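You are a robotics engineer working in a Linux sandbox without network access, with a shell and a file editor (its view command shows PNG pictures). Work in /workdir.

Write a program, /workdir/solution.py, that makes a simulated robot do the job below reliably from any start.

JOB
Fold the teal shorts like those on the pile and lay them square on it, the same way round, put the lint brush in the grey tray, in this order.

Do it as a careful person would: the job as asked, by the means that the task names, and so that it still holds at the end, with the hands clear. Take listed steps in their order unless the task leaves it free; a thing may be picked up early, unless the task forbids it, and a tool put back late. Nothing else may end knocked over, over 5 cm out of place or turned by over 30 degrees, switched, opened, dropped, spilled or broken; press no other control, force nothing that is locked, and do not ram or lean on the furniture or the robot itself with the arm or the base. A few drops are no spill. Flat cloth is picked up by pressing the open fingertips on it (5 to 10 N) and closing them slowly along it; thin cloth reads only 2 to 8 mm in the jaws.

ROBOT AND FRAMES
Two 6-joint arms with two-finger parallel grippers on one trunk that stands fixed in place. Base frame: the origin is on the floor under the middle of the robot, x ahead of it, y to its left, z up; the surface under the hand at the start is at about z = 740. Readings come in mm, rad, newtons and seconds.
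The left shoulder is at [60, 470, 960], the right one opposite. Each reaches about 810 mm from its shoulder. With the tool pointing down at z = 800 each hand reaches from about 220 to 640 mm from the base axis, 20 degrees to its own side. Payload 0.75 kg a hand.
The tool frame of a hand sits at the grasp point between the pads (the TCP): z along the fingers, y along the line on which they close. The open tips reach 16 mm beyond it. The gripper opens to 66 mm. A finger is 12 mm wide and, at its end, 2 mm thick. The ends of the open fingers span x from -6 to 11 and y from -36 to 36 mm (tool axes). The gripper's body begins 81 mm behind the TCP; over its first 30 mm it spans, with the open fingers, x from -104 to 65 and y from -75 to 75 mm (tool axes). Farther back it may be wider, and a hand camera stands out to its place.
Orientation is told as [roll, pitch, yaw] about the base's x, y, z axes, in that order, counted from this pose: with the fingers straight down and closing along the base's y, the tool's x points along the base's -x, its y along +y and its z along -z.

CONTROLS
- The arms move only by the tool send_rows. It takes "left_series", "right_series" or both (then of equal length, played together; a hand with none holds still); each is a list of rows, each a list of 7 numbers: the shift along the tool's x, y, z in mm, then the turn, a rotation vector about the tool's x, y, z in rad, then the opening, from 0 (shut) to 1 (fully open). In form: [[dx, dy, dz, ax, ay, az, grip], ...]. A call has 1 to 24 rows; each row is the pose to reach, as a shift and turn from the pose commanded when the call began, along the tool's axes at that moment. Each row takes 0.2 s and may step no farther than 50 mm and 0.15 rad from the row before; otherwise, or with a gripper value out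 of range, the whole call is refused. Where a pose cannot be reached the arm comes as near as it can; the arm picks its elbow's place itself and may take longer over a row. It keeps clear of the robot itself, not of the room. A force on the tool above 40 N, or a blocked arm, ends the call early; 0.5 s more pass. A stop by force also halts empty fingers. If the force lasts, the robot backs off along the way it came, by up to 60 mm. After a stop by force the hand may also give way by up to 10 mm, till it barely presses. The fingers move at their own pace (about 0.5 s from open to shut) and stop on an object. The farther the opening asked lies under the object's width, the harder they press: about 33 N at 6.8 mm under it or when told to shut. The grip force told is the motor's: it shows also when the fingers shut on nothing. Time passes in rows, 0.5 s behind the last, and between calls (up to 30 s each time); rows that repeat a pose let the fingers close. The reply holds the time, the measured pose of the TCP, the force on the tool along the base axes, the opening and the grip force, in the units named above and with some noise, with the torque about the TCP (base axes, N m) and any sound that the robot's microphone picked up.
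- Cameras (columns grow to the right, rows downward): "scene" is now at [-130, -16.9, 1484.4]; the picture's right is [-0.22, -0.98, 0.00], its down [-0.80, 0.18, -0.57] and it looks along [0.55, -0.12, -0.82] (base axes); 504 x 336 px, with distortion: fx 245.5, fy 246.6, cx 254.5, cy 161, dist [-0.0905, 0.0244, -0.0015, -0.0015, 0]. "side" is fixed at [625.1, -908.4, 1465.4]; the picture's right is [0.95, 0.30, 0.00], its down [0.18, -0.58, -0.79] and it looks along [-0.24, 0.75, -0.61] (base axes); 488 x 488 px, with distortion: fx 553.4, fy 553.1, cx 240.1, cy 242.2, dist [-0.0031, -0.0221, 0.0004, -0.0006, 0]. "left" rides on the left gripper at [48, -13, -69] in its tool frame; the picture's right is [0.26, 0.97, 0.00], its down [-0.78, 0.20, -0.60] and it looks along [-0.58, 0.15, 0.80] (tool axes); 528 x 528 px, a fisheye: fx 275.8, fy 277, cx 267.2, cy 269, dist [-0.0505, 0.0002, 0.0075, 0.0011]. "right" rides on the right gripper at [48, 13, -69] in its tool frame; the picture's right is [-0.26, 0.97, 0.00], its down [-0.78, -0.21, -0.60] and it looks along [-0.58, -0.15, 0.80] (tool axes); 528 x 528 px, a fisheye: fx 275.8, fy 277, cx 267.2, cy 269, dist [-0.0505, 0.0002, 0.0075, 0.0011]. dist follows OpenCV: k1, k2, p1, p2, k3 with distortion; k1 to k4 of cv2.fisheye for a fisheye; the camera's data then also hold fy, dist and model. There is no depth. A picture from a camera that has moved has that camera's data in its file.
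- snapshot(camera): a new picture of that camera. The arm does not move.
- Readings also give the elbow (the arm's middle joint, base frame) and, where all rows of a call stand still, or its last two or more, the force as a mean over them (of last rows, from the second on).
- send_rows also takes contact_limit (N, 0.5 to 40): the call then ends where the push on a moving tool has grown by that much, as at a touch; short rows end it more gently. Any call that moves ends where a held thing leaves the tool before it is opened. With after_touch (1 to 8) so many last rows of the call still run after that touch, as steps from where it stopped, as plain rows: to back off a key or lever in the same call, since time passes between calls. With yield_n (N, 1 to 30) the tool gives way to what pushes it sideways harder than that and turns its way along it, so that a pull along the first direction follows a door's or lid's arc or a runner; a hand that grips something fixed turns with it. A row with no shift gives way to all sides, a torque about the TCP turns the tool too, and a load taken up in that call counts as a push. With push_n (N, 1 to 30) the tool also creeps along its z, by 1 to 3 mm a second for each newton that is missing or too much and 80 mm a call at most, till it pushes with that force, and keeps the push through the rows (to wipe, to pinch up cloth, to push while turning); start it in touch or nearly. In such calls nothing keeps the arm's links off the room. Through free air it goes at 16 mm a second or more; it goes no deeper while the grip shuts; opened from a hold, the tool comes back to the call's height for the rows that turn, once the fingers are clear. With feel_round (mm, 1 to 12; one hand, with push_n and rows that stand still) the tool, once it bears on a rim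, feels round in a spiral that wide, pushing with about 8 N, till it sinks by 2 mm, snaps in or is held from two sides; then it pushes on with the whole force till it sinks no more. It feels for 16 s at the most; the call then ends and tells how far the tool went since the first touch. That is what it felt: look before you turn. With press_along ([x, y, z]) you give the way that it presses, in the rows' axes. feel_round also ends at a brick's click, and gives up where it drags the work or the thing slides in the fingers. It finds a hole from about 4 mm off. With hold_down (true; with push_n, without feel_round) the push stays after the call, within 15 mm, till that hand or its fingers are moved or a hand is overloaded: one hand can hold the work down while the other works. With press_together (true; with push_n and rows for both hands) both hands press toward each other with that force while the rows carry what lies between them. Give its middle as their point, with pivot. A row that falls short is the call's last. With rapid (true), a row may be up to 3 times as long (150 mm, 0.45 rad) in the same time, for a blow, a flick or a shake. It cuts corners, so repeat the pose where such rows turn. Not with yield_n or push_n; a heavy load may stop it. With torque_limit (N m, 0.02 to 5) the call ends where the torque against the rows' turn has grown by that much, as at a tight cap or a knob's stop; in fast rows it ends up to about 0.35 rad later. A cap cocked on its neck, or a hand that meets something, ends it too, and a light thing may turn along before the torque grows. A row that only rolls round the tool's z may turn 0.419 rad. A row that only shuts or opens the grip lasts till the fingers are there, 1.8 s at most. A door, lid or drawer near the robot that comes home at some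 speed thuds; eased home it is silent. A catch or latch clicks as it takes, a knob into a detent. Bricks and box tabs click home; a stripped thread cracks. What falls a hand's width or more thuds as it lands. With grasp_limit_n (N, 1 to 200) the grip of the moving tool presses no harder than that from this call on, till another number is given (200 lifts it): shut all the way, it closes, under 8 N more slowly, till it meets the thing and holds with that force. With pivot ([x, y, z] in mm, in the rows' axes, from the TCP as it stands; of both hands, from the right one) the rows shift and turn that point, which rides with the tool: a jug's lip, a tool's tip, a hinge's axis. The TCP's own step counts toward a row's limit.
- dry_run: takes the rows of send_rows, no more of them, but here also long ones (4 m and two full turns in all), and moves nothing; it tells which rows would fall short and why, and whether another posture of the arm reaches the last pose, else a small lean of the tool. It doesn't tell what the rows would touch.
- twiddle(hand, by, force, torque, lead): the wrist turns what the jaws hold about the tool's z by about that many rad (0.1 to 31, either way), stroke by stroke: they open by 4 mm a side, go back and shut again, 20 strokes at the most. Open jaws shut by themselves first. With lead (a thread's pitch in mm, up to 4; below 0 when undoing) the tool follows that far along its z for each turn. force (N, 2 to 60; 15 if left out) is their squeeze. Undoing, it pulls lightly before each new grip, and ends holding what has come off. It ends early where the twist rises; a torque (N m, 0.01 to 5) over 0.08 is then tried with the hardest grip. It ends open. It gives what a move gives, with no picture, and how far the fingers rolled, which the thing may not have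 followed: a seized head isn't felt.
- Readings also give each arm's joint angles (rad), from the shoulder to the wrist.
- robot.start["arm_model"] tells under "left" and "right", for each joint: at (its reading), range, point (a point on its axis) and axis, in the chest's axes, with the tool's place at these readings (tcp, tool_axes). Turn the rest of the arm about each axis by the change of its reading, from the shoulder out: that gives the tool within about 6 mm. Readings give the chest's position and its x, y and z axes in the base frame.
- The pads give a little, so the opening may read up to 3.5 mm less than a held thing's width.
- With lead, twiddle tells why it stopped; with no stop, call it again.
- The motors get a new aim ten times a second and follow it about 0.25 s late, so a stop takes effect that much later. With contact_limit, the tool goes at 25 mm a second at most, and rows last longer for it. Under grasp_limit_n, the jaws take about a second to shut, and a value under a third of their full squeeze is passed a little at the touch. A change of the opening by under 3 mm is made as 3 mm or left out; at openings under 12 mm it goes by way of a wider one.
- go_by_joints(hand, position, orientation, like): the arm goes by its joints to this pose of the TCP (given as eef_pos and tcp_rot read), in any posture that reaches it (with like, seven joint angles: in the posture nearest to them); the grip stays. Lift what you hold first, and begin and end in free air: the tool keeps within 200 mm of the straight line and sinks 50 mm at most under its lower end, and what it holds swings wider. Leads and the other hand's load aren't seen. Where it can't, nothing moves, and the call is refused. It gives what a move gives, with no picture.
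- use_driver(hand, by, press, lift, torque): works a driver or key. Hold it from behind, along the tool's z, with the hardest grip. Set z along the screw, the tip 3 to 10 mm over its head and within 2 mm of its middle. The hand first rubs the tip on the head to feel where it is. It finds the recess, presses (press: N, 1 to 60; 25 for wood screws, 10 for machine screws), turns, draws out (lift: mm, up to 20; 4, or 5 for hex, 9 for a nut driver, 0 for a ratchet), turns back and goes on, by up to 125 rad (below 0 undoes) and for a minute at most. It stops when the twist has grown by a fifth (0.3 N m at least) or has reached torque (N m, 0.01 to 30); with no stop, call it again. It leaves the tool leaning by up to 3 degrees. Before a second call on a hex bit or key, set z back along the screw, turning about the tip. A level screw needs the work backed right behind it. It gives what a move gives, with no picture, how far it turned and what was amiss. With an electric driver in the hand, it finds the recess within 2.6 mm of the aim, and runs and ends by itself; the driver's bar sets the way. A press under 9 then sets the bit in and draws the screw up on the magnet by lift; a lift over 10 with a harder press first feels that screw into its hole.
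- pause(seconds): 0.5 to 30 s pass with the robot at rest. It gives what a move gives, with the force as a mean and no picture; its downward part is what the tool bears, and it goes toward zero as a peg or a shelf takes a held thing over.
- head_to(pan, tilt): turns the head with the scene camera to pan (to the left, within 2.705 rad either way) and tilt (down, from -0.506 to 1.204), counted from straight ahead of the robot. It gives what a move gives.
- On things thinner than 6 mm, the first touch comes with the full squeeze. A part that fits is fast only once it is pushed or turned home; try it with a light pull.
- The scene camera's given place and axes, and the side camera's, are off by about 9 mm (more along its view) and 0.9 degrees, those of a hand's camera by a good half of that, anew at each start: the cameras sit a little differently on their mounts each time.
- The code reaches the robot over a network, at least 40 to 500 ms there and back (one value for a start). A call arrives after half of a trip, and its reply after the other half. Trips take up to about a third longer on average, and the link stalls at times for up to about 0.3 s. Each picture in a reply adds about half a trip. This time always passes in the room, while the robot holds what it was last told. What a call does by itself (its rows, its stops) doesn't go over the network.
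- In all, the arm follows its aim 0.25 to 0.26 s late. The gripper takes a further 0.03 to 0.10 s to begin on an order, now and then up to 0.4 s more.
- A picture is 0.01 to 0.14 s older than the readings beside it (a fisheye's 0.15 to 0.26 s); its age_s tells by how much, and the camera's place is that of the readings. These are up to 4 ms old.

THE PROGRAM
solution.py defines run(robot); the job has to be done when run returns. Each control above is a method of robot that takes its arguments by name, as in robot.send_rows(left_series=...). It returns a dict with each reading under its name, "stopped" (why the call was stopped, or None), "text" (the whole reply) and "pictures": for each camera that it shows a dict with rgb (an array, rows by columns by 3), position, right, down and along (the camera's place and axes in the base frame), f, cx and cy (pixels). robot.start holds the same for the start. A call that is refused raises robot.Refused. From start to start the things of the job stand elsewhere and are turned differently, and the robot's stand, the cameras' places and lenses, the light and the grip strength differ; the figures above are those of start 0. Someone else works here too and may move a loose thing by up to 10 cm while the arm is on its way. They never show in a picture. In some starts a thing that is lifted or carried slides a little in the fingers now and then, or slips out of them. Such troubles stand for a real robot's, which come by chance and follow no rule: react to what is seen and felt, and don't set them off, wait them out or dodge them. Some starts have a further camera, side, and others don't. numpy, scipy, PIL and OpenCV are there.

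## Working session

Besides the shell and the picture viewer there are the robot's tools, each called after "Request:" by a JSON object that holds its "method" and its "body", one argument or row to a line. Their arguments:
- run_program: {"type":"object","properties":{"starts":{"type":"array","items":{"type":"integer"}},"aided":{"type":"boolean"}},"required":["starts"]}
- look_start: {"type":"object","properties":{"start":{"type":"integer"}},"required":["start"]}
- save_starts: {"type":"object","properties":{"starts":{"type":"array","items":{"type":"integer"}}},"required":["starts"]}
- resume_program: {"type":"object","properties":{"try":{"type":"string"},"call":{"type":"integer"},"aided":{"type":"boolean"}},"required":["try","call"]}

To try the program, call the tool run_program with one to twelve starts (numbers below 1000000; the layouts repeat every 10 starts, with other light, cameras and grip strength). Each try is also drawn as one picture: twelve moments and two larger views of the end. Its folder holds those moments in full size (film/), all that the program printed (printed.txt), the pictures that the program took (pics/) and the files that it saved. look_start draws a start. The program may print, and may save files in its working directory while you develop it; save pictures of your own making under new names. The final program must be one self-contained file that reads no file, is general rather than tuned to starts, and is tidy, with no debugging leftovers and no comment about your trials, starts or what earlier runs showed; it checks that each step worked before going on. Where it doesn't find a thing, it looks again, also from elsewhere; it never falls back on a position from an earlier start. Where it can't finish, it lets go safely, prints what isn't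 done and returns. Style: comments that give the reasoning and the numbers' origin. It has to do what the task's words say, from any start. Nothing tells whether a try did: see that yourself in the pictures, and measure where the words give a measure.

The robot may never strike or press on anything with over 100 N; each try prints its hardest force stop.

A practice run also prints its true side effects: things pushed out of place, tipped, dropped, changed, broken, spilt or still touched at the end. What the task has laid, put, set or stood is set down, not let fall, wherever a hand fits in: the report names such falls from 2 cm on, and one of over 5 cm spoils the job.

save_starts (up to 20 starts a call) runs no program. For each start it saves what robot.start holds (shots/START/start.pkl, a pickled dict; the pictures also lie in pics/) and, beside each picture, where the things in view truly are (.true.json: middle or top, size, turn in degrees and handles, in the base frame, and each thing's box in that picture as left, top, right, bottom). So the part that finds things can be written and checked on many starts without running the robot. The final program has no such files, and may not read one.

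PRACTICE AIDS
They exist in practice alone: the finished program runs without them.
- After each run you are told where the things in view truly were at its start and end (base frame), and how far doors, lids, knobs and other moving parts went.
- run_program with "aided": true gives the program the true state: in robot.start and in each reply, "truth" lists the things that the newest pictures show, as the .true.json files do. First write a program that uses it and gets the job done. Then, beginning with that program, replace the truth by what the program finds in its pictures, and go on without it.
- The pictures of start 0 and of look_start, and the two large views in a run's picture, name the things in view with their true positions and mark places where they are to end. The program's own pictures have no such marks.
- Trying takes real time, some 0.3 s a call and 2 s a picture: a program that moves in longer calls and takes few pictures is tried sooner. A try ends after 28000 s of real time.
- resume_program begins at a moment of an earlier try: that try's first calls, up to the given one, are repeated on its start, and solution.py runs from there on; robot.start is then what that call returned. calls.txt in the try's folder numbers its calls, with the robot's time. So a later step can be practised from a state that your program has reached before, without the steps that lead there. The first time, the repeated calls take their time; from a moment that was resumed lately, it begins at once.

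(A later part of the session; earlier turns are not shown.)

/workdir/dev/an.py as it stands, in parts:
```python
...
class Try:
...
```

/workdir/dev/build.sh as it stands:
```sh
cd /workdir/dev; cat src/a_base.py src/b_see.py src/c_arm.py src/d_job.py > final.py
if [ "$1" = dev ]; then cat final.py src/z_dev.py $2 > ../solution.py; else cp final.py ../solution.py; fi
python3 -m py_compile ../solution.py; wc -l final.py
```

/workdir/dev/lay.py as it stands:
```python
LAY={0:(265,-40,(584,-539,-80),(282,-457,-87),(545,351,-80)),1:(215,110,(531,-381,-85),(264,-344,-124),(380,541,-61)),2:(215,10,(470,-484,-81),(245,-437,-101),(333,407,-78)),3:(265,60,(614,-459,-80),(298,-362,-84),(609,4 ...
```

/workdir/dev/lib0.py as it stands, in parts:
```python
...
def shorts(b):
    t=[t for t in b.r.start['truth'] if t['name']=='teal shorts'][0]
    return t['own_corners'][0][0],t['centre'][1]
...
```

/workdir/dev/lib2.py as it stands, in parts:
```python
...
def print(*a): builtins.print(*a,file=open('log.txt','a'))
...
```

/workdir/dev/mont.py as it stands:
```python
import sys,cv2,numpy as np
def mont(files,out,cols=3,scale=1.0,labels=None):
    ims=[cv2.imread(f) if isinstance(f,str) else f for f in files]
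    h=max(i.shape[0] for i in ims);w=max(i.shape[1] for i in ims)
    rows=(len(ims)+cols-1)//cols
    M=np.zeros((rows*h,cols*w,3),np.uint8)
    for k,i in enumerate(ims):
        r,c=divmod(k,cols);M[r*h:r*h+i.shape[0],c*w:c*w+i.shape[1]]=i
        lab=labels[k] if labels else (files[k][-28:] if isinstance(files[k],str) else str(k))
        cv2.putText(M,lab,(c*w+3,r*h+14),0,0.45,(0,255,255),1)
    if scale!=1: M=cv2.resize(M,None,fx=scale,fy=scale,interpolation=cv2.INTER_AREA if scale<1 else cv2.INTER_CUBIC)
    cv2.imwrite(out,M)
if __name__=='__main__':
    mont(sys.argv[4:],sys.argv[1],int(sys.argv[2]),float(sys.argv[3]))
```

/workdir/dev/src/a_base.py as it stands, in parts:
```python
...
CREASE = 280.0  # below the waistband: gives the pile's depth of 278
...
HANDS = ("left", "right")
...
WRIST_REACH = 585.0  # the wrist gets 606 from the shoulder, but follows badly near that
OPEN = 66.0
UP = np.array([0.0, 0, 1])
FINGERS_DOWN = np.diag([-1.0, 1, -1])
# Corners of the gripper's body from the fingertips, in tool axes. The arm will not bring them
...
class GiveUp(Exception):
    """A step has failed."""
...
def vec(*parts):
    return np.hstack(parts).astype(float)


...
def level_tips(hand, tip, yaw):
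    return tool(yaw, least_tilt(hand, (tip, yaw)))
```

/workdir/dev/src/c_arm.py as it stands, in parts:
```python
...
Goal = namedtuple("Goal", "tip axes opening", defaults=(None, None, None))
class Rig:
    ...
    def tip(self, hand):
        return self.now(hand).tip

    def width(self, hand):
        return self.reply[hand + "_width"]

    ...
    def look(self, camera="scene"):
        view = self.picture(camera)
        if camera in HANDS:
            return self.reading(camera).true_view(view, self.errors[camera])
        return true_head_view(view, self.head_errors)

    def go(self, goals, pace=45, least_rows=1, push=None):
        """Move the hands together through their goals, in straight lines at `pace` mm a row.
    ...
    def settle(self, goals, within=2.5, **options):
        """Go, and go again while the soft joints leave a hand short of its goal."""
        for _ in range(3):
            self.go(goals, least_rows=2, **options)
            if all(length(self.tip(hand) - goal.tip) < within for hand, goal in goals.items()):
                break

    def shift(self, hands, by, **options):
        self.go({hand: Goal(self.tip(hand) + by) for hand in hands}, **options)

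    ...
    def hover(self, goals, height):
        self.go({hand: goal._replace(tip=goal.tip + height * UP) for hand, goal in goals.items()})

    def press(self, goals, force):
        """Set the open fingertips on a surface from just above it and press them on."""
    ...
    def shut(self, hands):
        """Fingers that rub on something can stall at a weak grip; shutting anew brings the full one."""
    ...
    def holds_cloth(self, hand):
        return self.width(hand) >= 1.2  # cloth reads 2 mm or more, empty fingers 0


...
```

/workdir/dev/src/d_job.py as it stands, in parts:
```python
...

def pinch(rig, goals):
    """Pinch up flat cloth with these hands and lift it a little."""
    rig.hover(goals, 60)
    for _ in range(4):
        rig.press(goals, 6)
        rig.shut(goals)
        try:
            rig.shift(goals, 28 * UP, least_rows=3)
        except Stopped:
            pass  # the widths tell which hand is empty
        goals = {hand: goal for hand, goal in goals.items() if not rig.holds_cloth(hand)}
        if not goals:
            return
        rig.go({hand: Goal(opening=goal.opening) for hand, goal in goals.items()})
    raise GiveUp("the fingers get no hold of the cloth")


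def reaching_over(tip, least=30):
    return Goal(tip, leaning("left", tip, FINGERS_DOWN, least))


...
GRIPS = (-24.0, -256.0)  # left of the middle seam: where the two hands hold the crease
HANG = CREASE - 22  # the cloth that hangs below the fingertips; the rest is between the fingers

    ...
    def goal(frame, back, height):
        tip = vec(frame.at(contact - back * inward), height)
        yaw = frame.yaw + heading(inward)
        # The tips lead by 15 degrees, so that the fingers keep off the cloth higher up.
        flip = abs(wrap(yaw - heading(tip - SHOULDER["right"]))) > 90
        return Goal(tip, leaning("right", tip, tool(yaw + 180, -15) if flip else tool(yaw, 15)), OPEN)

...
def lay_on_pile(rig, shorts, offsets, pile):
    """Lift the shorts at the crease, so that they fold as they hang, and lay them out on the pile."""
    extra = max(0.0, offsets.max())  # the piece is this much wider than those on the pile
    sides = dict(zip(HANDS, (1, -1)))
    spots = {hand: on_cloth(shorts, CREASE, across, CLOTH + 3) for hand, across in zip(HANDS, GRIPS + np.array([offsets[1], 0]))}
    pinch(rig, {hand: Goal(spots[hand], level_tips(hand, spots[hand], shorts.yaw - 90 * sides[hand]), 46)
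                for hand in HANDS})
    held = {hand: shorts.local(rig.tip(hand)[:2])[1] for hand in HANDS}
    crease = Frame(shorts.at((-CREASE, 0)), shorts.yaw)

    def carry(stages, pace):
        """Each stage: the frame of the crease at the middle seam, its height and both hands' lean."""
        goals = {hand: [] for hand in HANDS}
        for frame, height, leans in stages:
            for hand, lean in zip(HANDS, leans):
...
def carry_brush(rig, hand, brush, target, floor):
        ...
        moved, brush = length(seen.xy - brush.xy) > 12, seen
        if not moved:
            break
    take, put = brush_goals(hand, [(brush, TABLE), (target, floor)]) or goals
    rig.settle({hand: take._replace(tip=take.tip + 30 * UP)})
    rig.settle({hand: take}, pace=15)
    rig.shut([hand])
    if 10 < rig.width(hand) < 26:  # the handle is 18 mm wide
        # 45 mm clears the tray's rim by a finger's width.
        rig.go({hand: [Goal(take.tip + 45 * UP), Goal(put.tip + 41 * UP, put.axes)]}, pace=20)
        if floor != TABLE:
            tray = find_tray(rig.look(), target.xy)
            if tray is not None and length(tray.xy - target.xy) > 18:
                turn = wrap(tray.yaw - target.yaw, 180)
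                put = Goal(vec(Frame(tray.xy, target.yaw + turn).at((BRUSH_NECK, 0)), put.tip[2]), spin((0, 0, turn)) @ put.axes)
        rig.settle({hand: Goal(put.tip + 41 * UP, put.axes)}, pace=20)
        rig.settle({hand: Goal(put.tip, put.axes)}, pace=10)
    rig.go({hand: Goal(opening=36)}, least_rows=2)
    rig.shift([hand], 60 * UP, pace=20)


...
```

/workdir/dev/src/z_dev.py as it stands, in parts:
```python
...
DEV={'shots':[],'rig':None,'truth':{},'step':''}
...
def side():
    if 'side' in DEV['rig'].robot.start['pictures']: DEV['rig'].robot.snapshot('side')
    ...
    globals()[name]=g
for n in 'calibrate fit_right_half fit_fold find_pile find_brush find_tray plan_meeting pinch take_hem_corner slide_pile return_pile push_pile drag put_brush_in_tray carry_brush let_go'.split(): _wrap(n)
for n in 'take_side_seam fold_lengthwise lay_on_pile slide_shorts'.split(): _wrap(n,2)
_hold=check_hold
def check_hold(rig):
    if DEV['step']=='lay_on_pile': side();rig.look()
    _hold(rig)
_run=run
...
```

Request:
{"method": "run_program", "body": {
  "starts": [10,11,12,13,14,15,16,17,18,19],
  "aided": true
}}

```text
start 10: the program ran to its end; ended at 517 s after 302 calls; force stops 0; side effects: none; picture: runs/015_start10/film.png
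truly, at the start (base frame, mm): teal shorts middle [503.0, -40.0, 743.0], its own corners (two of the hem, then the upper outer ends) [[265.0, 277.0, 746.0], [265.0, -357.0, 746.0], [744.0, -239.0, 747.0], [744.0, 154.0, 751.0]], the middle of its top edge [745.0, -40.0, 742.0], 100% lying open; lint brush middle [282.0, -457.0, 751.0], turned -87.0 degrees; spare tray top [545.0, 351.0, 744.0], turned -80.0 degrees; grey tray middle [545.0, 351.0, 754.0], turned -80.0 degrees
truly, at the end (base frame, mm): teal shorts middle [556.0, -517.0, 781.0], its own corners (two of the hem, then the upper outer ends) [[638.0, -675.0, 774.0], [654.0, -685.0, 775.0], [732.0, -523.0, 774.0], [710.0, -547.0, 786.0]], the middle of its top edge [679.0, -357.0, 798.0], 33% lying open; lint brush middle [554.0, 364.0, 755.0], turned -180.0 degrees; spare tray top [548.0, 371.0, 744.0], turned -89.0 degrees; flow valve middle [60.0, 740.0, 761.0], turned 0.0 degrees; folded teal shorts middle [578.0, -534.0, 764.0], turned -77.0 degrees; valve block middle [60.0, 740.0, 747.0], turned 0.0 degrees; folded teal shorts middle [572.0, -532.0, 748.0], turned -79.0 degrees; flow valve middle [10.0, 740.0, 761.0], turned 0.0 degrees; grey tray middle [548.0, 371.0, 754.0], turned -89.0 degrees

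start 11: the program ran to its end; ended at 503 s after 297 calls; force stops 0; side effects: none; picture: runs/015_start11/film.png
truly, at the start (base frame, mm): teal shorts middle [453.0, 110.0, 743.0], its own corners (two of the hem, then the upper outer ends) [[215.0, 427.0, 746.0], [215.0, -207.0, 746.0], [694.0, -89.0, 747.0], [694.0, 304.0, 751.0]], the middle of its top edge [695.0, 110.0, 742.0], 100% lying open; lint brush middle [264.0, -344.0, 751.0], turned -124.0 degrees; spare tray top [380.0, 541.0, 744.0], turned -61.0 degrees; grey tray middle [380.0, 541.0, 754.0], turned -61.0 degrees; folded teal shorts middle [531.0, -381.0, 764.0], turned -85.0 degrees; folded teal shorts middle [524.0, -376.0, 748.0], turned -88.0 degrees
truly, at the end (base frame, mm): teal shorts middle [503.0, -376.0, 781.0], its own corners (two of the hem, then the upper outer ends) [[537.0, -547.0, 767.0], [589.0, -536.0, 782.0], [690.0, -381.0, 769.0], [670.0, -411.0, 782.0]], the middle of its top edge [641.0, -219.0, 798.0], 34% lying open; lint brush middle [394.0, 541.0, 755.0], turned -152.0 degrees; spare tray top [380.0, 541.0, 744.0], turned -61.0 degrees; grey tray middle [380.0, 541.0, 754.0], turned -61.0 degrees; folded teal shorts middle [530.0, -391.0, 764.0], turned -77.0 degrees; folded teal shorts middle [522.0, -388.0, 748.0], turned -79.0 degrees

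start 12: the program ran to its end; ended at 456 s after 316 calls; force stops 0; side effects: spare pile was pushed out of place; picture: runs/015_start12/film.png
truly, at the start (base frame, mm): teal shorts middle [453.0, 10.0, 743.0], its own corners (two of the hem, then the upper outer ends) [[215.0, 327.0, 746.0], [215.0, -307.0, 746.0], [694.0, -189.0, 747.0], [694.0, 204.0, 751.0]], the middle of its top edge [695.0, 10.0, 742.0], 100% lying open; lint brush middle [245.0, -437.0, 751.0], turned -101.0 degrees; spare tray top [333.0, 407.0, 744.0], turned -78.0 degrees; grey tray middle [333.0, 407.0, 754.0], turned -78.0 degrees; folded teal shorts middle [469.0, -484.0, 764.0], turned -81.0 degrees; folded teal shorts middle [462.0, -480.0, 748.0], turned -84.0 degrees
truly, at the end (base frame, mm): teal shorts middle [416.0, -330.0, 779.0], its own corners (two of the hem, then the upper outer ends) [[414.0, -501.0, 774.0], [439.0, -531.0, 751.0], [617.0, -360.0, 771.0], [601.0, -313.0, 787.0]], the middle of its top edge [574.0, -173.0, 758.0], 37% lying open; lint brush middle [340.0, 405.0, 755.0], turned -168.0 degrees; spare tray top [333.0, 407.0, 744.0], turned -78.0 degrees; grey tray middle [333.0, 407.0, 754.0], turned -78.0 degrees; flow valve middle [60.0, 790.0, 761.0], turned 0.0 degrees; folded teal shorts middle [449.0, -358.0, 764.0], turned -84.0 degrees; folded teal shorts middle [442.0, -354.0, 748.0], turned -87.0 degrees; flow valve middle [10.0, 790.0, 761.0], turned 0.0 degrees; valve block middle [10.0, 790.0, 747.0], turned 0.0 degrees
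Not done: the shorts are not on the pile (cannot see the pile).

start 13: the program ran to its end; ended at 370 s after 214 calls; force stops 0; side effects: spare pile was pushed out of place; picture: runs/015_start13/film.png
truly, at the start (base frame, mm): teal shorts middle [503.0, 60.0, 743.0], its own corners (two of the hem, then the upper outer ends) [[265.0, 377.0, 746.0], [265.0, -257.0, 746.0], [745.0, -138.0, 747.0], [744.0, 255.0, 751.0]], the middle of its top edge [745.0, 60.0, 742.0], 100% lying open; lint brush middle [298.0, -362.0, 751.0], turned -84.0 degrees; spare tray top [609.0, 457.0, 744.0], turned -57.0 degrees
truly, at the end (base frame, mm): teal shorts middle [462.0, 125.0, 746.0], its own corners (two of the hem, then the upper outer ends) [[241.0, -36.0, 745.0], [265.0, -4.0, 741.0], [692.0, 46.0, 744.0], [654.0, 20.0, 747.0]], the middle of its top edge [711.0, 205.0, 764.0], 50% lying open; lint brush middle [608.0, 456.0, 755.0], turned -147.0 degrees; spare tray top [609.0, 457.0, 744.0], turned -57.0 degrees; flow valve middle [110.0, 840.0, 761.0], turned 0.0 degrees; flow valve middle [60.0, 840.0, 761.0], turned 0.0 degrees; grey tray middle [609.0, 457.0, 754.0], turned -57.0 degrees
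Not done: the shorts are not on the pile (a place is out of the right hand's reach).

start 14: the program ran to its end; ended at 573 s after 338 calls; force stops 1, the hardest at 47 N; side effects: spare pile was pushed out of place; picture: runs/015_start14/film.png
truly, at the start (base frame, mm): teal shorts middle [453.0, 110.0, 743.0], its own corners (two of the hem, then the upper outer ends) [[215.0, 427.0, 746.0], [215.0, -207.0, 746.0], [694.0, -89.0, 747.0], [694.0, 304.0, 751.0]], the middle of its top edge [695.0, 110.0, 742.0], 100% lying open; lint brush middle [282.0, -419.0, 751.0], turned -90.0 degrees; spare tray top [467.0, 529.0, 744.0], turned -90.0 degrees; grey tray middle [467.0, 529.0, 754.0], turned -90.0 degrees
truly, at the end (base frame, mm): teal shorts middle [537.0, -330.0, 777.0], its own corners (two of the hem, then the upper outer ends) [[443.0, -561.0, 774.0], [650.0, -217.0, 741.0], [692.0, -285.0, 741.0], [632.0, -470.0, 780.0]], the middle of its top edge [678.0, -289.0, 803.0], 37% lying open; lint brush middle [483.0, 519.0, 755.0], turned -179.0 degrees; spare tray top [467.0, 529.0, 744.0], turned -90.0 degrees; grey tray middle [467.0, 529.0, 754.0], turned -90.0 degrees; folded teal shorts middle [486.0, -416.0, 764.0], turned -109.0 degrees; folded teal shorts middle [483.0, -410.0, 748.0], turned -112.0 degrees
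Not done: the shorts are not on the pile (stopped in row 3 (right hand): the force on the tool passed its limit at 47 N (the readings are from after the stop); the commanded pose is now the measured one).

start 15: the program ran to its end; ended at 314 s after 234 calls; force stops 0; side effects: spare pile was pushed out of place; picture: runs/015_start15/film.png
truly, at the start (base frame, mm): teal shorts middle [503.0, 60.0, 743.0], its own corners (two of the hem, then the upper outer ends) [[265.0, 377.0, 746.0], [265.0, -257.0, 746.0], [744.0, -139.0, 747.0], [744.0, 254.0, 751.0]], the middle of its top edge [745.0, 60.0, 742.0], 100% lying open; lint brush middle [354.0, -441.0, 751.0], turned -128.0 degrees; spare tray top [560.0, 508.0, 744.0], turned -60.0 degrees; grey tray middle [560.0, 508.0, 754.0], turned -60.0 degrees
truly, at the end (base frame, mm): teal shorts middle [466.0, 118.0, 746.0], its own corners (two of the hem, then the upper outer ends) [[265.0, -37.0, 755.0], [253.0, -41.0, 742.0], [682.0, 32.0, 743.0], [666.0, 25.0, 753.0]], the middle of its top edge [713.0, 212.0, 759.0], 48% lying open; lint brush middle [561.0, 495.0, 755.0], turned -151.0 degrees; spare tray top [560.0, 508.0, 744.0], turned -60.0 degrees; grey tray middle [560.0, 508.0, 754.0], turned -60.0 degrees; flow valve middle [110.0, 840.0, 761.0], turned 0.0 degrees; flow valve middle [60.0, 840.0, 761.0], turned 0.0 degrees; valve block middle [60.0, 840.0, 747.0], turned 0.0 degrees
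Not done: the shorts are not on the pile (a place is out of the right hand's reach).

start 16: the program ran to its end; ended at 426 s after 309 calls; force stops 1, the hardest at 40 N; side effects: spare pile was pushed out of place; picture: runs/015_start16/film.png
truly, at the start (base frame, mm): teal shorts middle [453.0, 60.0, 743.0], its own corners (two of the hem, then the upper outer ends) [[215.0, 377.0, 746.0], [215.0, -257.0, 746.0], [695.0, -138.0, 747.0], [694.0, 255.0, 751.0]], the middle of its top edge [695.0, 60.0, 742.0], 100% lying open; lint brush middle [250.0, -435.0, 751.0], turned -86.0 degrees; spare tray top [540.0, 490.0, 744.0], turned -68.0 degrees; grey tray middle [540.0, 490.0, 754.0], turned -68.0 degrees
truly, at the end (base frame, mm): teal shorts middle [606.0, 381.0, 760.0], its own corners (two of the hem, then the upper outer ends) [[446.0, 203.0, 753.0], [692.0, 446.0, 741.0], [681.0, 326.0, 742.0], [581.0, 199.0, 749.0]], the middle of its top edge [723.0, 301.0, 787.0], 32% lying open; lint brush middle [545.0, 483.0, 759.0], turned -158.0 degrees; spare tray top [545.0, 489.0, 744.0], turned -69.0 degrees; grey tray middle [545.0, 489.0, 754.0], turned -69.0 degrees
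Not done: the shorts are not on the pile (stopped in row 13 (right hand): the force on the tool passed its limit at 40 N (the readings are from after the stop); the commanded pose is now the measured one).
Not done: the brush is not in the tray (cannot see the brush).

start 17: the program ran to its end; ended at 428 s after 303 calls; force stops 2, the hardest at 42 N; side effects: spare pile was pushed out of place; picture: runs/015_start17/film.png
truly, at the start (base frame, mm): teal shorts middle [503.0, 110.0, 743.0], its own corners (two of the hem, then the upper outer ends) [[265.0, 427.0, 746.0], [265.0, -207.0, 746.0], [745.0, -88.0, 747.0], [744.0, 305.0, 751.0]], the middle of its top edge [745.0, 110.0, 742.0], 100% lying open; lint brush middle [388.0, -326.0, 751.0], turned -112.0 degrees; spare tray top [441.0, 556.0, 744.0], turned -104.0 degrees; grey tray middle [441.0, 556.0, 754.0], turned -104.0 degrees
truly, at the end (base frame, mm): teal shorts middle [457.0, 125.0, 746.0], its own corners (two of the hem, then the upper outer ends) [[305.0, -28.0, 749.0], [238.0, -24.0, 742.0], [687.0, 57.0, 745.0], [640.0, 10.0, 748.0]], the middle of its top edge [699.0, 194.0, 764.0], 49% lying open; lint brush middle [419.0, 659.0, 755.0], turned -154.0 degrees; spare tray top [409.0, 670.0, 744.0], turned -70.0 degrees; grey tray middle [409.0, 670.0, 754.0], turned -70.0 degrees; flow valve middle [110.0, 890.0, 761.0], turned 0.0 degrees
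Not done: the shorts are not on the pile (a place is out of the right hand's reach).
Not done: the brush is not in the tray (the brush is out of reach).

start 18: the program ran to its end; ended at 398 s after 269 calls; force stops 0; side effects: none; picture: runs/015_start18/film.png
truly, at the start (base frame, mm): teal shorts middle [453.0, 110.0, 743.0], its own corners (two of the hem, then the upper outer ends) [[215.0, 427.0, 746.0], [215.0, -207.0, 746.0], [694.0, -89.0, 747.0], [694.0, 304.0, 751.0]], the middle of its top edge [695.0, 110.0, 742.0], 100% lying open; lint brush middle [285.0, -400.0, 751.0], turned -69.0 degrees; spare tray top [408.0, 530.0, 744.0], turned -116.0 degrees; grey tray middle [408.0, 530.0, 754.0], turned -116.0 degrees
truly, at the end (base frame, mm): teal shorts middle [560.0, -345.0, 781.0], its own corners (two of the hem, then the upper outer ends) [[521.0, -528.0, 766.0], [584.0, -538.0, 775.0], [740.0, -399.0, 761.0], [734.0, -386.0, 787.0]], the middle of its top edge [729.0, -204.0, 768.0], 35% lying open; lint brush middle [415.0, 523.0, 755.0], turned 153.0 degrees; spare tray top [408.0, 530.0, 744.0], turned -116.0 degrees; grey tray middle [408.0, 530.0, 754.0], turned -116.0 degrees

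start 19: the program ran to its end; ended at 387 s after 277 calls; force stops 0; side effects: none; picture: runs/015_start19/film.png
truly, at the start (base frame, mm): teal shorts middle [453.0, 10.0, 743.0], its own corners (two of the hem, then the upper outer ends) [[215.0, 327.0, 746.0], [215.0, -307.0, 746.0], [694.0, -189.0, 747.0], [694.0, 204.0, 751.0]], the middle of its top edge [695.0, 10.0, 742.0], 100% lying open; lint brush middle [284.0, -496.0, 751.0], turned -77.0 degrees; spare tray top [377.0, 450.0, 744.0], turned -90.0 degrees; folded teal shorts middle [572.0, -498.0, 764.0], turned -78.0 degrees; folded teal shorts middle [565.0, -494.0, 748.0], turned -80.0 degrees; grey tray middle [377.0, 450.0, 754.0], turned -90.0 degrees
truly, at the end (base frame, mm): teal shorts middle [539.0, -472.0, 781.0], its own corners (two of the hem, then the upper outer ends) [[603.0, -644.0, 773.0], [613.0, -649.0, 774.0], [722.0, -461.0, 767.0], [714.0, -451.0, 800.0]], the middle of its top edge [643.0, -286.0, 766.0], 33% lying open; lint brush middle [385.0, 443.0, 755.0], turned -180.0 degrees; spare tray top [377.0, 450.0, 744.0], turned -90.0 degrees; grey tray middle [377.0, 450.0, 754.0], turned -90.0 degrees; folded teal shorts middle [562.0, -494.0, 764.0], turned -74.0 degrees; folded teal shorts middle [556.0, -492.0, 748.0], turned -77.0 degrees; flow valve middle [60.0, 790.0, 761.0], turned 0.0 degrees; valve block middle [10.0, 790.0, 747.0], turned 0.0 degrees
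```

```bash
cd /workdir/dev; cat > t10.py <<'E'
from an import *
ims=[];lab=[]
for s in range(10,20):
    t=Try('015',s);n=0
    for l in t.log:
        if l.startswith('EXP '):
            p=l.split();i=int(p[1]);im=cv2.imread(t.fs[i]);ims.append(cv2.resize(im[60:440,70:450],None,fx=.5,fy=.5,interpolation=cv2.INTER_AREA));lab.append(f"{s} {p[2]} {p[3]}/{p[4]}/{p[5]} w{p[7]}");n+=1
        if l.startswith('EXPSTOP'): print(s,l[:100])
    while n<6: ims.append(np.zeros((190,190,3),np.uint8));lab.append('');n+=1
mont(ims[:30],'/tmp/a.png',6,1,lab[:30]);mont(ims[30:],'/tmp/b.png',6,1,lab[30:])
E
python3 t10.py
```

```text
10 EXPSTOP stopped in row 3 (right hand): the held thing left the tool; the commanded pose is now the m
14 EXPSTOP stopped in row 5 (right hand): the held thing left the tool; the commanded pose is now the m
17 EXPSTOP stopped in row 7 (right hand): the held thing left the tool; the commanded pose is now the m
18 EXPSTOP stopped in row 4 (right hand): the held thing left the tool; the commanded pose is now the m
18 EXPSTOP stopped in row 6 (right hand): the held thing left the tool; the commanded pose is now the m
18 EXPSTOP stopped in row 5 (right hand): the held thing left the tool; the commanded pose is now the m
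19 EXPSTOP stopped in row 6 (right hand): the held thing left the tool; the commanded pose is now the m
```

View /tmp/a.png

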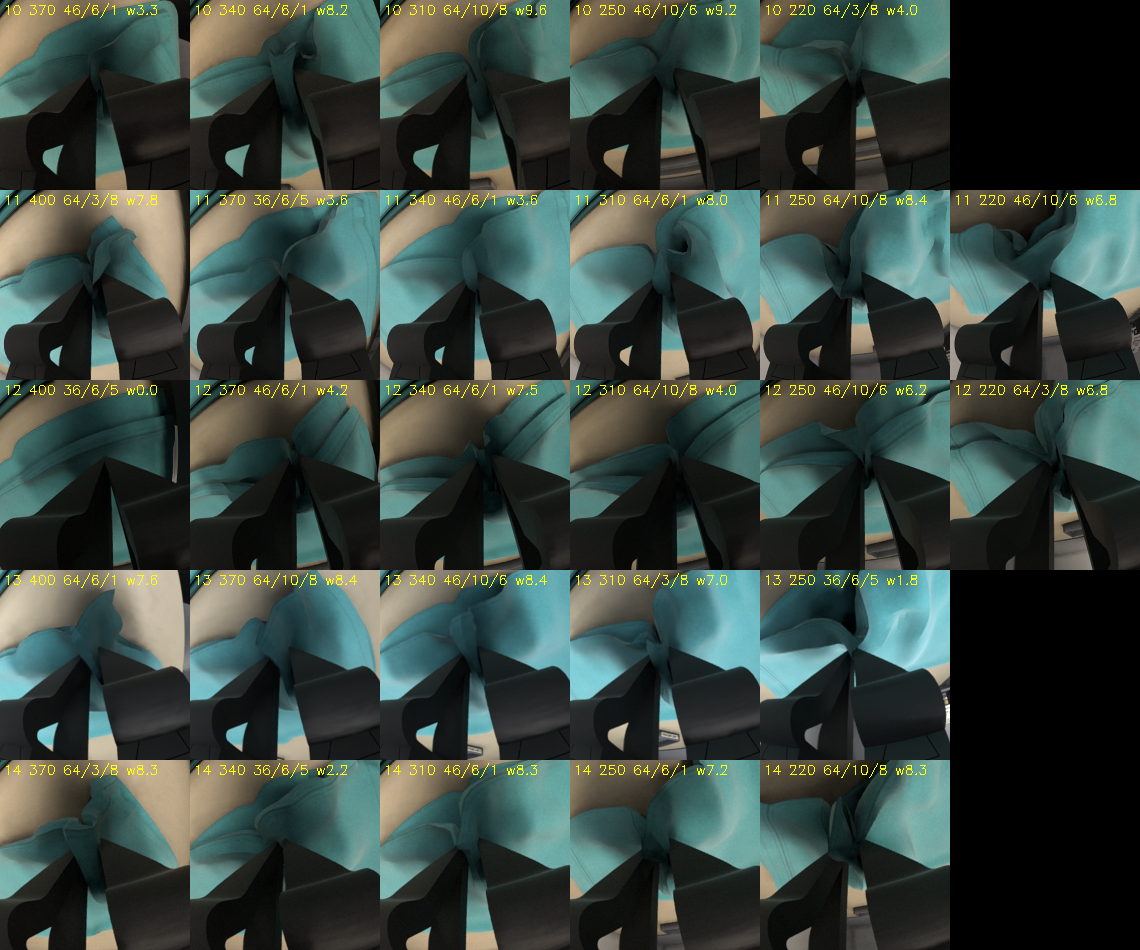

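View /tmp/b.png

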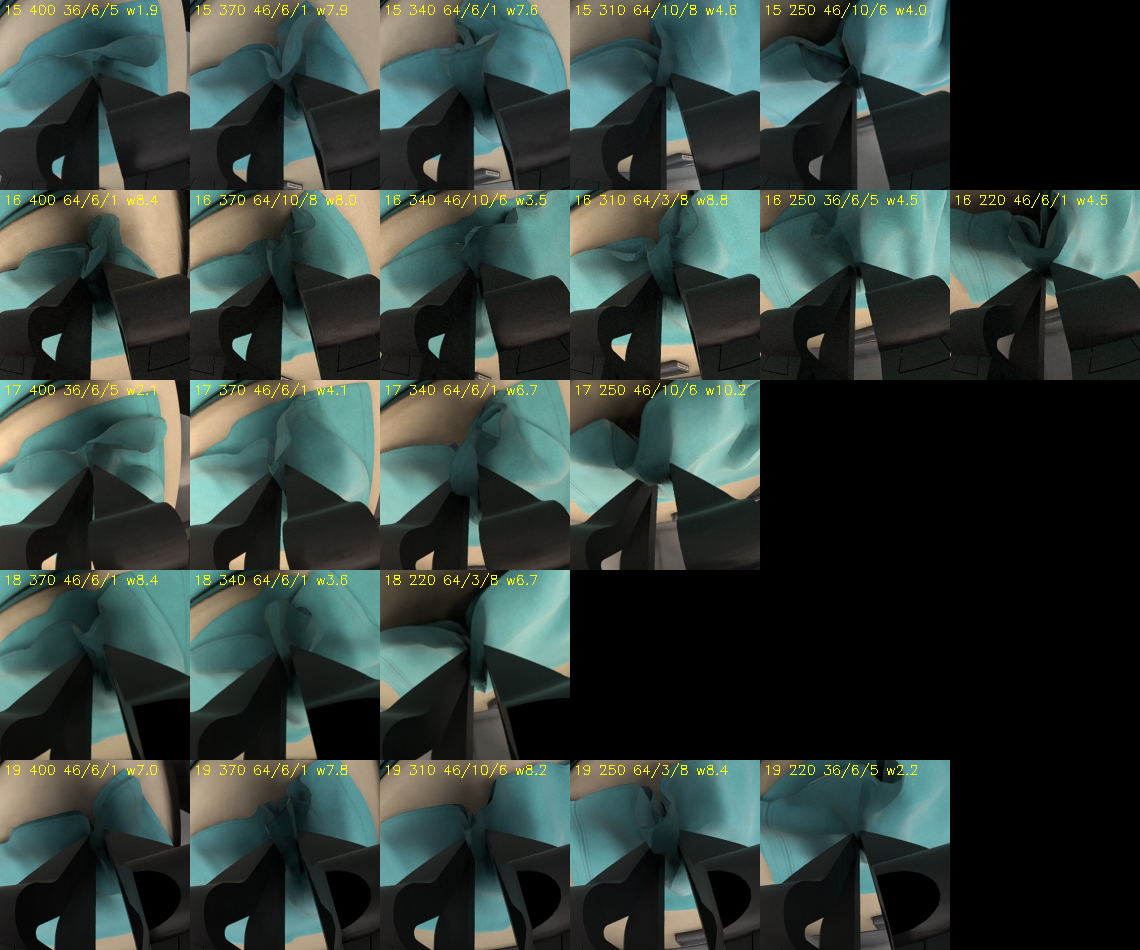

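```bash
cd /workdir; grep -h '^EXP ' runs/015_start*/log.txt | awk '{k=$4"/"$5"/"$6; a[k]=a[k]" "$8} END{for(k in a) print k, a[k]}' | sort; for s in 10 14 17 18 19; do grep -B4 EXPSTOP runs/015_start$s/log.txt | grep -E ' w [0-9]\.' | awk -v s=$s '{print s, $0}' | sed 's/ \+/ /g' | cut -c1-110 | tail -4; done
```

```text
36/6/5  3.6 0.0 1.8 2.2 1.9 4.5 2.1 2.2
46/10/6  9.2 6.8 6.2 8.4 4.0 3.5 10.2 8.2
46/6/1  3.3 3.6 4.2 8.3 7.9 4.5 4.1 8.4 7.0
64/10/8  9.6 8.4 4.0 8.4 8.3 4.6 8.0
64/3/8  4.0 7.8 6.8 7.0 8.3 8.8 6.7 8.4
64/6/1  8.2 8.0 7.5 7.6 7.2 7.6 8.4 6.7 3.6 7.8
14 [168.5] r 6 P [288.6 6.7 742.1] e [-0. 0.4 0.4] F [-0.9 -4.5 2.8] w 6.8 0.0 stopped in row 5 (right hand): 
17 [234.4] r 8 P [430.4 36.8 744.9] e [2.7 5.2 0.1] F [ 9.2 11.3 2.1] w 7.0 12.0 stopped in row 7 (right hand)
18 [128.3] r 5 P [301.1 24. 740.9] e [1.4 2.2 0.1] F [2.6 7.2 3. ] w 7.0 0.4 stopped in row 4 (right hand): th
18 [224.7] r 6 P [456.1 54.2 744.3] e [2. 1.2 1.1] F [-5.2 -5.1 1.6] w 8.4 0.0 stopped in row 5 (right hand): 
```

```bash
cd /workdir; sh='s/ \+/ /g;s/SH .*top[0-9]*//'; for s in 10 11 12 14 18 19; do echo "== $s"; sed -n '/> return_pile/,/put_brush_in_tray/p' runs/015_start$s/log.txt | grep -vE '^      \[|< push|let_go' | sed "$sh;s/[BT]([^)]*)//g" | cut -c1-130; done; sed -n '/> return_pile/,/put_brush_in_tray/p' runs/015_start14/log.txt | grep -B6 'stopped in' | sed "$sh" | cut -c1-130 | head -8
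```

```text
== 10
> return_pile F(457,-242,15.6) F(590,-539,9.7) 786.0
> push_pile F(457,-242,15.6) F(527,-399,12.5) [-21.2 168.5] [ 0 -1]
 #51   P(503,-402,17) P(497,-400,14) 
< find_pile F(512,-406,15.9)
> push_pile F(512,-406,15.9) F(590,-539,9.7) [-34.7 168.5] [ 0 -1]
 #52   P(535,-548,13) P(529,-546,10) 
< find_pile F(544,-552,11.9)
> push_pile F(544,-552,11.9) F(590,-539,9.7) [-149. 2.9] [1 0]
 #53   P(578,-534,13) P(572,-532,11) 
< find_pile F(586,-539,12.2)
< return_pile None
> put_brush_in_tray 
== 11
> return_pile F(472,-210,11.8) F(530,-397,6.5) 786.0
> push_pile F(472,-210,11.8) F(523,-373,7.2) [-10.2 168.5] [ 0 -1]
 #52    P(526,-368,12) P(518,-365,9)
< find_pile F(521,-374,11.6)
> push_pile F(521,-374,11.6) F(530,-397,8.4) [ -6.8 168.5] [ 0 -1]
 #53    P(530,-391,13) P(522,-388,11)
< find_pile F(525,-396,13.2)
< return_pile None
> put_brush_in_tray 
== 12
> return_pile F(459,-185,17.5) F(472,-489,8.5) 786.0
> push_pile F(459,-185,17.5) F(467,-361,12.3) [ 52.1 168.5] [ 0 -1]
 #54    P(449,-358,6) P(442,-354,3)
< find_pile None
< find_pile None
< find_pile None
< find_pile None
! return_pile GiveUp('cannot see the pile')
> put_brush_in_tray 
== 14
> return_pile F(462,-137,44.3) F(566,-421,8.8) 786.0
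> push_pile F(462,-137,44.3) F(526,-312,22.5) [102.9 168.5] [ 0 -1]
 #49    P(484,-333,-6) P(479,-328,-8)
< find_pile F(546,-273,23.4)
> push_pile F(546,-273,23.4) F(566,-421,8.8) [ 70.3 168.5] [ 0 -1]
 #50    P(486,-408,-19) P(482,-402,-21)
< find_pile F(559,-333,10.8)
> push_pile F(559,-333,10.8) F(566,-421,8.8) [ 24.7 168.5] [ 0 -1]
 #51    P(486,-416,-19) P(483,-410,-22)
< find_pile F(564,-382,8.3)
> push_pile F(564,-382,8.3) F(566,-421,8.8) [ 14.6 168.5] [ 0 -1]
 #52    P(486,-416,-19) P(483,-410,-22)
< find_pile F(559,-367,15.3)
> push_pile F(559,-367,15.3) F(566,-421,8.8) [ 50.8 168.5] [ 0 -1]
 #53    P(486,-416,-19) P(483,-410,-22)
< find_pile F(480,-431,-21.8)
> push_pile F(480,-431,-21.8) F(565,-424,-10.7) [-149. -104.5] [1 0]
! push_pile Stopped('stopped in row 3 (right hand): the force on the tool passed its limit at 47 N (the readings are from after th
! return_pile Stopped('stopped in row 3 (right hand): the force on the tool passed its limit at 47 N (the readings are from after 
> put_brush_in_tray 
== 18
> return_pile F(457,-190,0.6) F(583,-377,-8.3) 786.0
> push_pile F(457,-190,0.6) F(543,-359,-7.4) [-74.6 168.5] [ 0 -1]
 #48    P(513,-345,-7) P(509,-340,-9)
< find_pile F(527,-351,-6.2)
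> push_pile F(527,-351,-6.2) F(583,-377,-8.3) [-149. 59.7] [1 0]
 #49   
< find_pile F(582,-362,-4.0)
> push_pile F(582,-362,-4.0) F(583,-377,-6.0) [ 8. 168.5] [ 0 -1]
 #50   
< find_pile F(584,-379,-5.2)
< return_pile None
> put_brush_in_tray 
== 19
> return_pile F(451,-247,16.1) F(570,-499,12.3) 786.0
> push_pile F(451,-247,16.1) F(525,-403,13.8) [-23.9 168.5] [ 0 -1]
 #50    P(516,-403,19) P(510,-401,16)
< find_pile F(518,-410,17.7)
> push_pile F(518,-410,17.7) F(570,-499,12.3) [-24.4 168.5] [ 0 -1]
 #51    P(549,-499,16) P(543,-496,14)
< find_pile F(551,-506,15.0)
> push_pile F(551,-506,15.0) F(570,-499,12.3) [-149. 16.6] [1 0]
 #52    P(562,-494,16) P(556,-492,13)
< find_pile F(563,-502,14.8)
< return_pile None
> put_brush_in_tray 
 [462.7] r 14 [ 277.5 -580.2 1009.9] e [-12.5 7.3 -0.1] F [ 6. -2.9 1. ] w 65.5 0.0 
< push_pile None
 #53  B(282,-419,751,-90,t0) T(467,529,0) P(486,-416,-19) P(483,-410,-22)
< find_pile F(480,-431,-21.8)
> push_pile F(480,-431,-21.8) F(565,-424,-10.7) [-149. -104.5] [1 0]
 [465.8] r 8 [ 288.4 -462.4 781.1] e [18.3 -2.6 3.1] F [1.1 1.2 0.7] w 65.5 0.0 
 [467.5] r 3 [ 290.1 -463.8 760.1] e [15.3 -2.1 12.1] F [-0.4 0.1 4.2] w 65.2 0.0 stopped in row 3 (right hand): the force on the 
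! push_pile Stopped('stopped in row 3 (right hand): the force on the tool passed its limit at 47 N (the readings are from after th
```

```bash
cd /workdir; sh='s/ \+/ /g;s/SH .*top[0-9]*//;s/P([^)]*)//g'; for s in 10 16 17; do echo "== $s"; grep -oE 'T\([^)]*\)|^> [a-z_]+' runs/015_start$s/log.txt | awk '/^>/{st=$2} /^T/{if($0!=l) printf "%s:%s ",st,$0; l=$0} END{print ""}'; done; sed -n '/> put_brush_in_tray/,$p' runs/015_start17/log.txt | grep -E '^[<>!]|#|stopped' | sed "$sh" | cut -c1-150
```

```text
== 10
calibrate:T(545,351,10) pinch:T(548,371,1) 
== 16
calibrate:T(540,490,22) carry_brush:T(545,489,21) 
== 17
calibrate:T(441,556,-14) carry_brush:T(440,608,3) carry_brush:T(420,685,20) carry_brush:T(418,691,19) carry_brush:T(409,670,20) 
> put_brush_in_tray 
 #34  B(285,-539,751,-90,t0) T(441,556,-14)
< find_brush F(293,-542,-87.8)
< find_tray F(441,549,-13.6)
> carry_brush right F(293,-542,-87.8) F(340,0,180.0) 740.0
< find_brush F(291,-540,-88.6)
< carry_brush None
 #37  B(334,-14,761,-179,t23) T(441,556,-14)
< find_brush F(342,-21,-177.1)
< find_tray F(440,549,-13.7)
> carry_brush left F(342,-21,-177.1) F(440,549,-193.7) 744.0
< find_brush F(437,-12,7.8)
< find_brush F(337,-19,-179.8)
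< find_brush F(346,-21,-176.4)
 [315.3] l 2 [329.8 -31.6 766.1] e [ 3.9 -9. 21.1] F [ 1.3 -0.5 6.2] w 50.5 0.0 stopped in row 2 (left hand): the force on the tool passed its limit a
! carry_brush Stopped('stopped in row 2 (left hand): the force on the tool passed its limit at 40 N (the readings are from after the stop); the comman
> let_go 
< let_go None
< find_brush F(342,-22,-176.9)
< find_tray F(441,549,-13.6)
> carry_brush left F(342,-22,-176.9) F(441,549,-193.6) 744.0
< find_brush F(349,-24,-171.9)
 [334.1] l 2 [334.8 -37.7 765.5] e [ 5.3 -10.5 20.5] F [-0.2 1.1 6.8] w 51.0 0.1 stopped in row 2 (left hand): the force on the tool passed its limit 
! carry_brush Stopped('stopped in row 2 (left hand): the force on the tool passed its limit at 42 N (the readings are from after the stop); the comman
> let_go 
< let_go None
 #45  B(335,-20,759,-178,t23) T(441,556,-14)
< find_brush F(343,-27,-175.1)
< find_tray F(441,549,-13.6)
> carry_brush left F(343,-27,-175.1) F(441,549,-193.6) 744.0
< find_brush F(437,-15,9.4)
< find_brush F(339,-24,-179.3)
< find_brush F(346,-27,-174.4)
 #50  B(434,555,795,165,t15) T(440,608,3)
< find_tray F(440,601,5.8)
< carry_brush None
 #51  B(442,601,751,-175,t0) T(420,685,20)
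< find_brush F(441,594,-173.5)
< find_tray None
< find_tray None
< find_tray F(416,661,26.0)
> carry_brush left F(441,594,-173.5) F(416,661,-154.0) 744.0
< find_brush F(437,600,-173.8)
 #56  B(417,663,794,-154,t1) T(418,691,19)
< find_tray None
< carry_brush None
 #57  B(419,659,755,-154,t0) T(409,670,20)
< find_brush F(422,653,-152.4)
< find_tray None
< find_tray None
< find_tray F(157,506,-89.5)
> carry_brush left F(422,653,-152.4) F(157,506,-89.5) 744.0
! carry_brush GiveUp('the brush is out of reach')
! put_brush_in_tray GiveUp('the brush is out of reach')
> let_go 
< let_go None
< find_pile None
```

```bash
cd /workdir/dev; python3 - <<'E'
p='src/d_job.py';s=open(p).read()
old=s[s.index("def pinch("):s.index("def reaching_over(")]
new='''def pinch(rig, goals, thickness=THINNEST):
    """Pinch up flat cloth with these hands, anew while the grip reads less than `thickness`."""
    rig.hover(goals, 60)
    for attempt in range(5):
        rig.press(goals, 6)
        rig.shut(goals)
        with suppress(Stopped):  # the widths tell which hand is empty
            rig.shift(goals, 28 * UP, least_rows=3)
        enough = thickness if attempt < 3 else THINNEST  # in the end any hold is worth a try
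        goals = {hand: goal for hand, goal in goals.items() if rig.width(hand) < enough}
        if not goals:
            return
        rig.go({hand: Goal(opening=goal.opening) for hand, goal in goals.items()})
    raise GiveUp("the fingers get no hold of the cloth")


'''
s=s.replace(old,new)
s=s.replace("HANG = CREASE - 22  #","HANG = CREASE - 30  #")
s=s.replace('''    pinch(rig, {hand: Goal(spots[hand], level_tips(hand, spots[hand], shorts.yaw - 90 * sides[hand]), 46)
                for hand in HANDS})''','''    # Jaws opened wide gather both layers. These read 6 mm or more, the upper one alone under 5.
    pinch(rig, {hand: Goal(spots[hand], level_tips(hand, spots[hand], shorts.yaw - 90 * sides[hand]), OPEN - 2)
                for hand in HANDS}, thickness=5.5)''')
s=s.replace('''        # 45 mm clears the tray's rim by a finger's width.
        rig.go({hand: [Goal(take.tip + 45 * UP), Goal(put.tip + 41 * UP, put.axes)]}, pace=20)
''','''        # 50 mm over the table clears the tray's rim by 22, and is no great fall if the brush slips.
        over = vec(put.tip[:2], take.tip[2] + 50)
        rig.settle({hand: Goal(take.tip + 50 * UP)}, within=5, pace=20)
        rig.go({hand: Goal(over, put.axes)}, pace=20)
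''')
s=s.replace("rig.settle({hand: Goal(put.tip + 41 * UP, put.axes)}, pace=20)","rig.settle({hand: Goal(vec(put.tip[:2], over[2]), put.axes)}, pace=20)")
open(p,'w').write(s)
p='src/c_arm.py';s=open(p).read()
s=s.replace("        return self.width(hand) >= 1.2  # cloth reads 2 mm or more, empty fingers 0","        return self.width(hand) >= THINNEST")
open(p,'w').write(s)
p='src/a_base.py';s=open(p).read()
s=s.replace("OPEN = 66.0\n","OPEN = 66.0\nTHINNEST = 1.2  # cloth reads about 2 mm or more in the jaws, empty ones 0\n")
open(p,'w').write(s)
p='src/z_dev.py';s=open(p).read()
s=s.replace("'take_side_seam fold_lengthwise lay_on_pile slide_shorts'","'take_side_seam fold_lengthwise lay_on_pile slide_shorts return_pile'").replace("slide_pile return_pile push_pile","slide_pile push_pile")
s=s.replace("    if DEV['step']=='lay_on_pile': side();rig.look()\n","    if DEV['step']=='lay_on_pile': rig.look()\n")
open(p,'w').write(s)
E
sed -i 's/max(18 if W.get(.b.) else 2,/max(18 if W.get("b") else 7,/' mock.py; sh build.sh dev; python3 mock.py | cut -c1-60
```

```text
1044 final.py
0 92 202 {'fold_lengthwise/fold_and_stackl': (563, 152, 859)
1 90 189 {'fold_lengthwise/fold_and_stackl': (558, 155, 904)
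2 107 226 {'hover/pinchl': (248, 161, 875), 'hover/pressl': 
3 91 197 {'park/lay_on_pilel': (361, 167, 977), 'push': [(55
4 90 191 {'fold_lengthwise/fold_and_stackl': (558, 155, 904)
5 104 219 {'shift/lay_on_pilel': (528, 157, 899), 'park/lay_
6 91 194 {'fold_lengthwise/fold_and_stackl': (569, 151, 880)
7 109 230 {'park/fold_and_stackr': (603, 288, 1115), 'shift/
8 95 202 {'fold_lengthwise/fold_and_stackl': (558, 155, 904)
9 93 200 {'fold_lengthwise/fold_and_stackl': (563, 134, 860)
```

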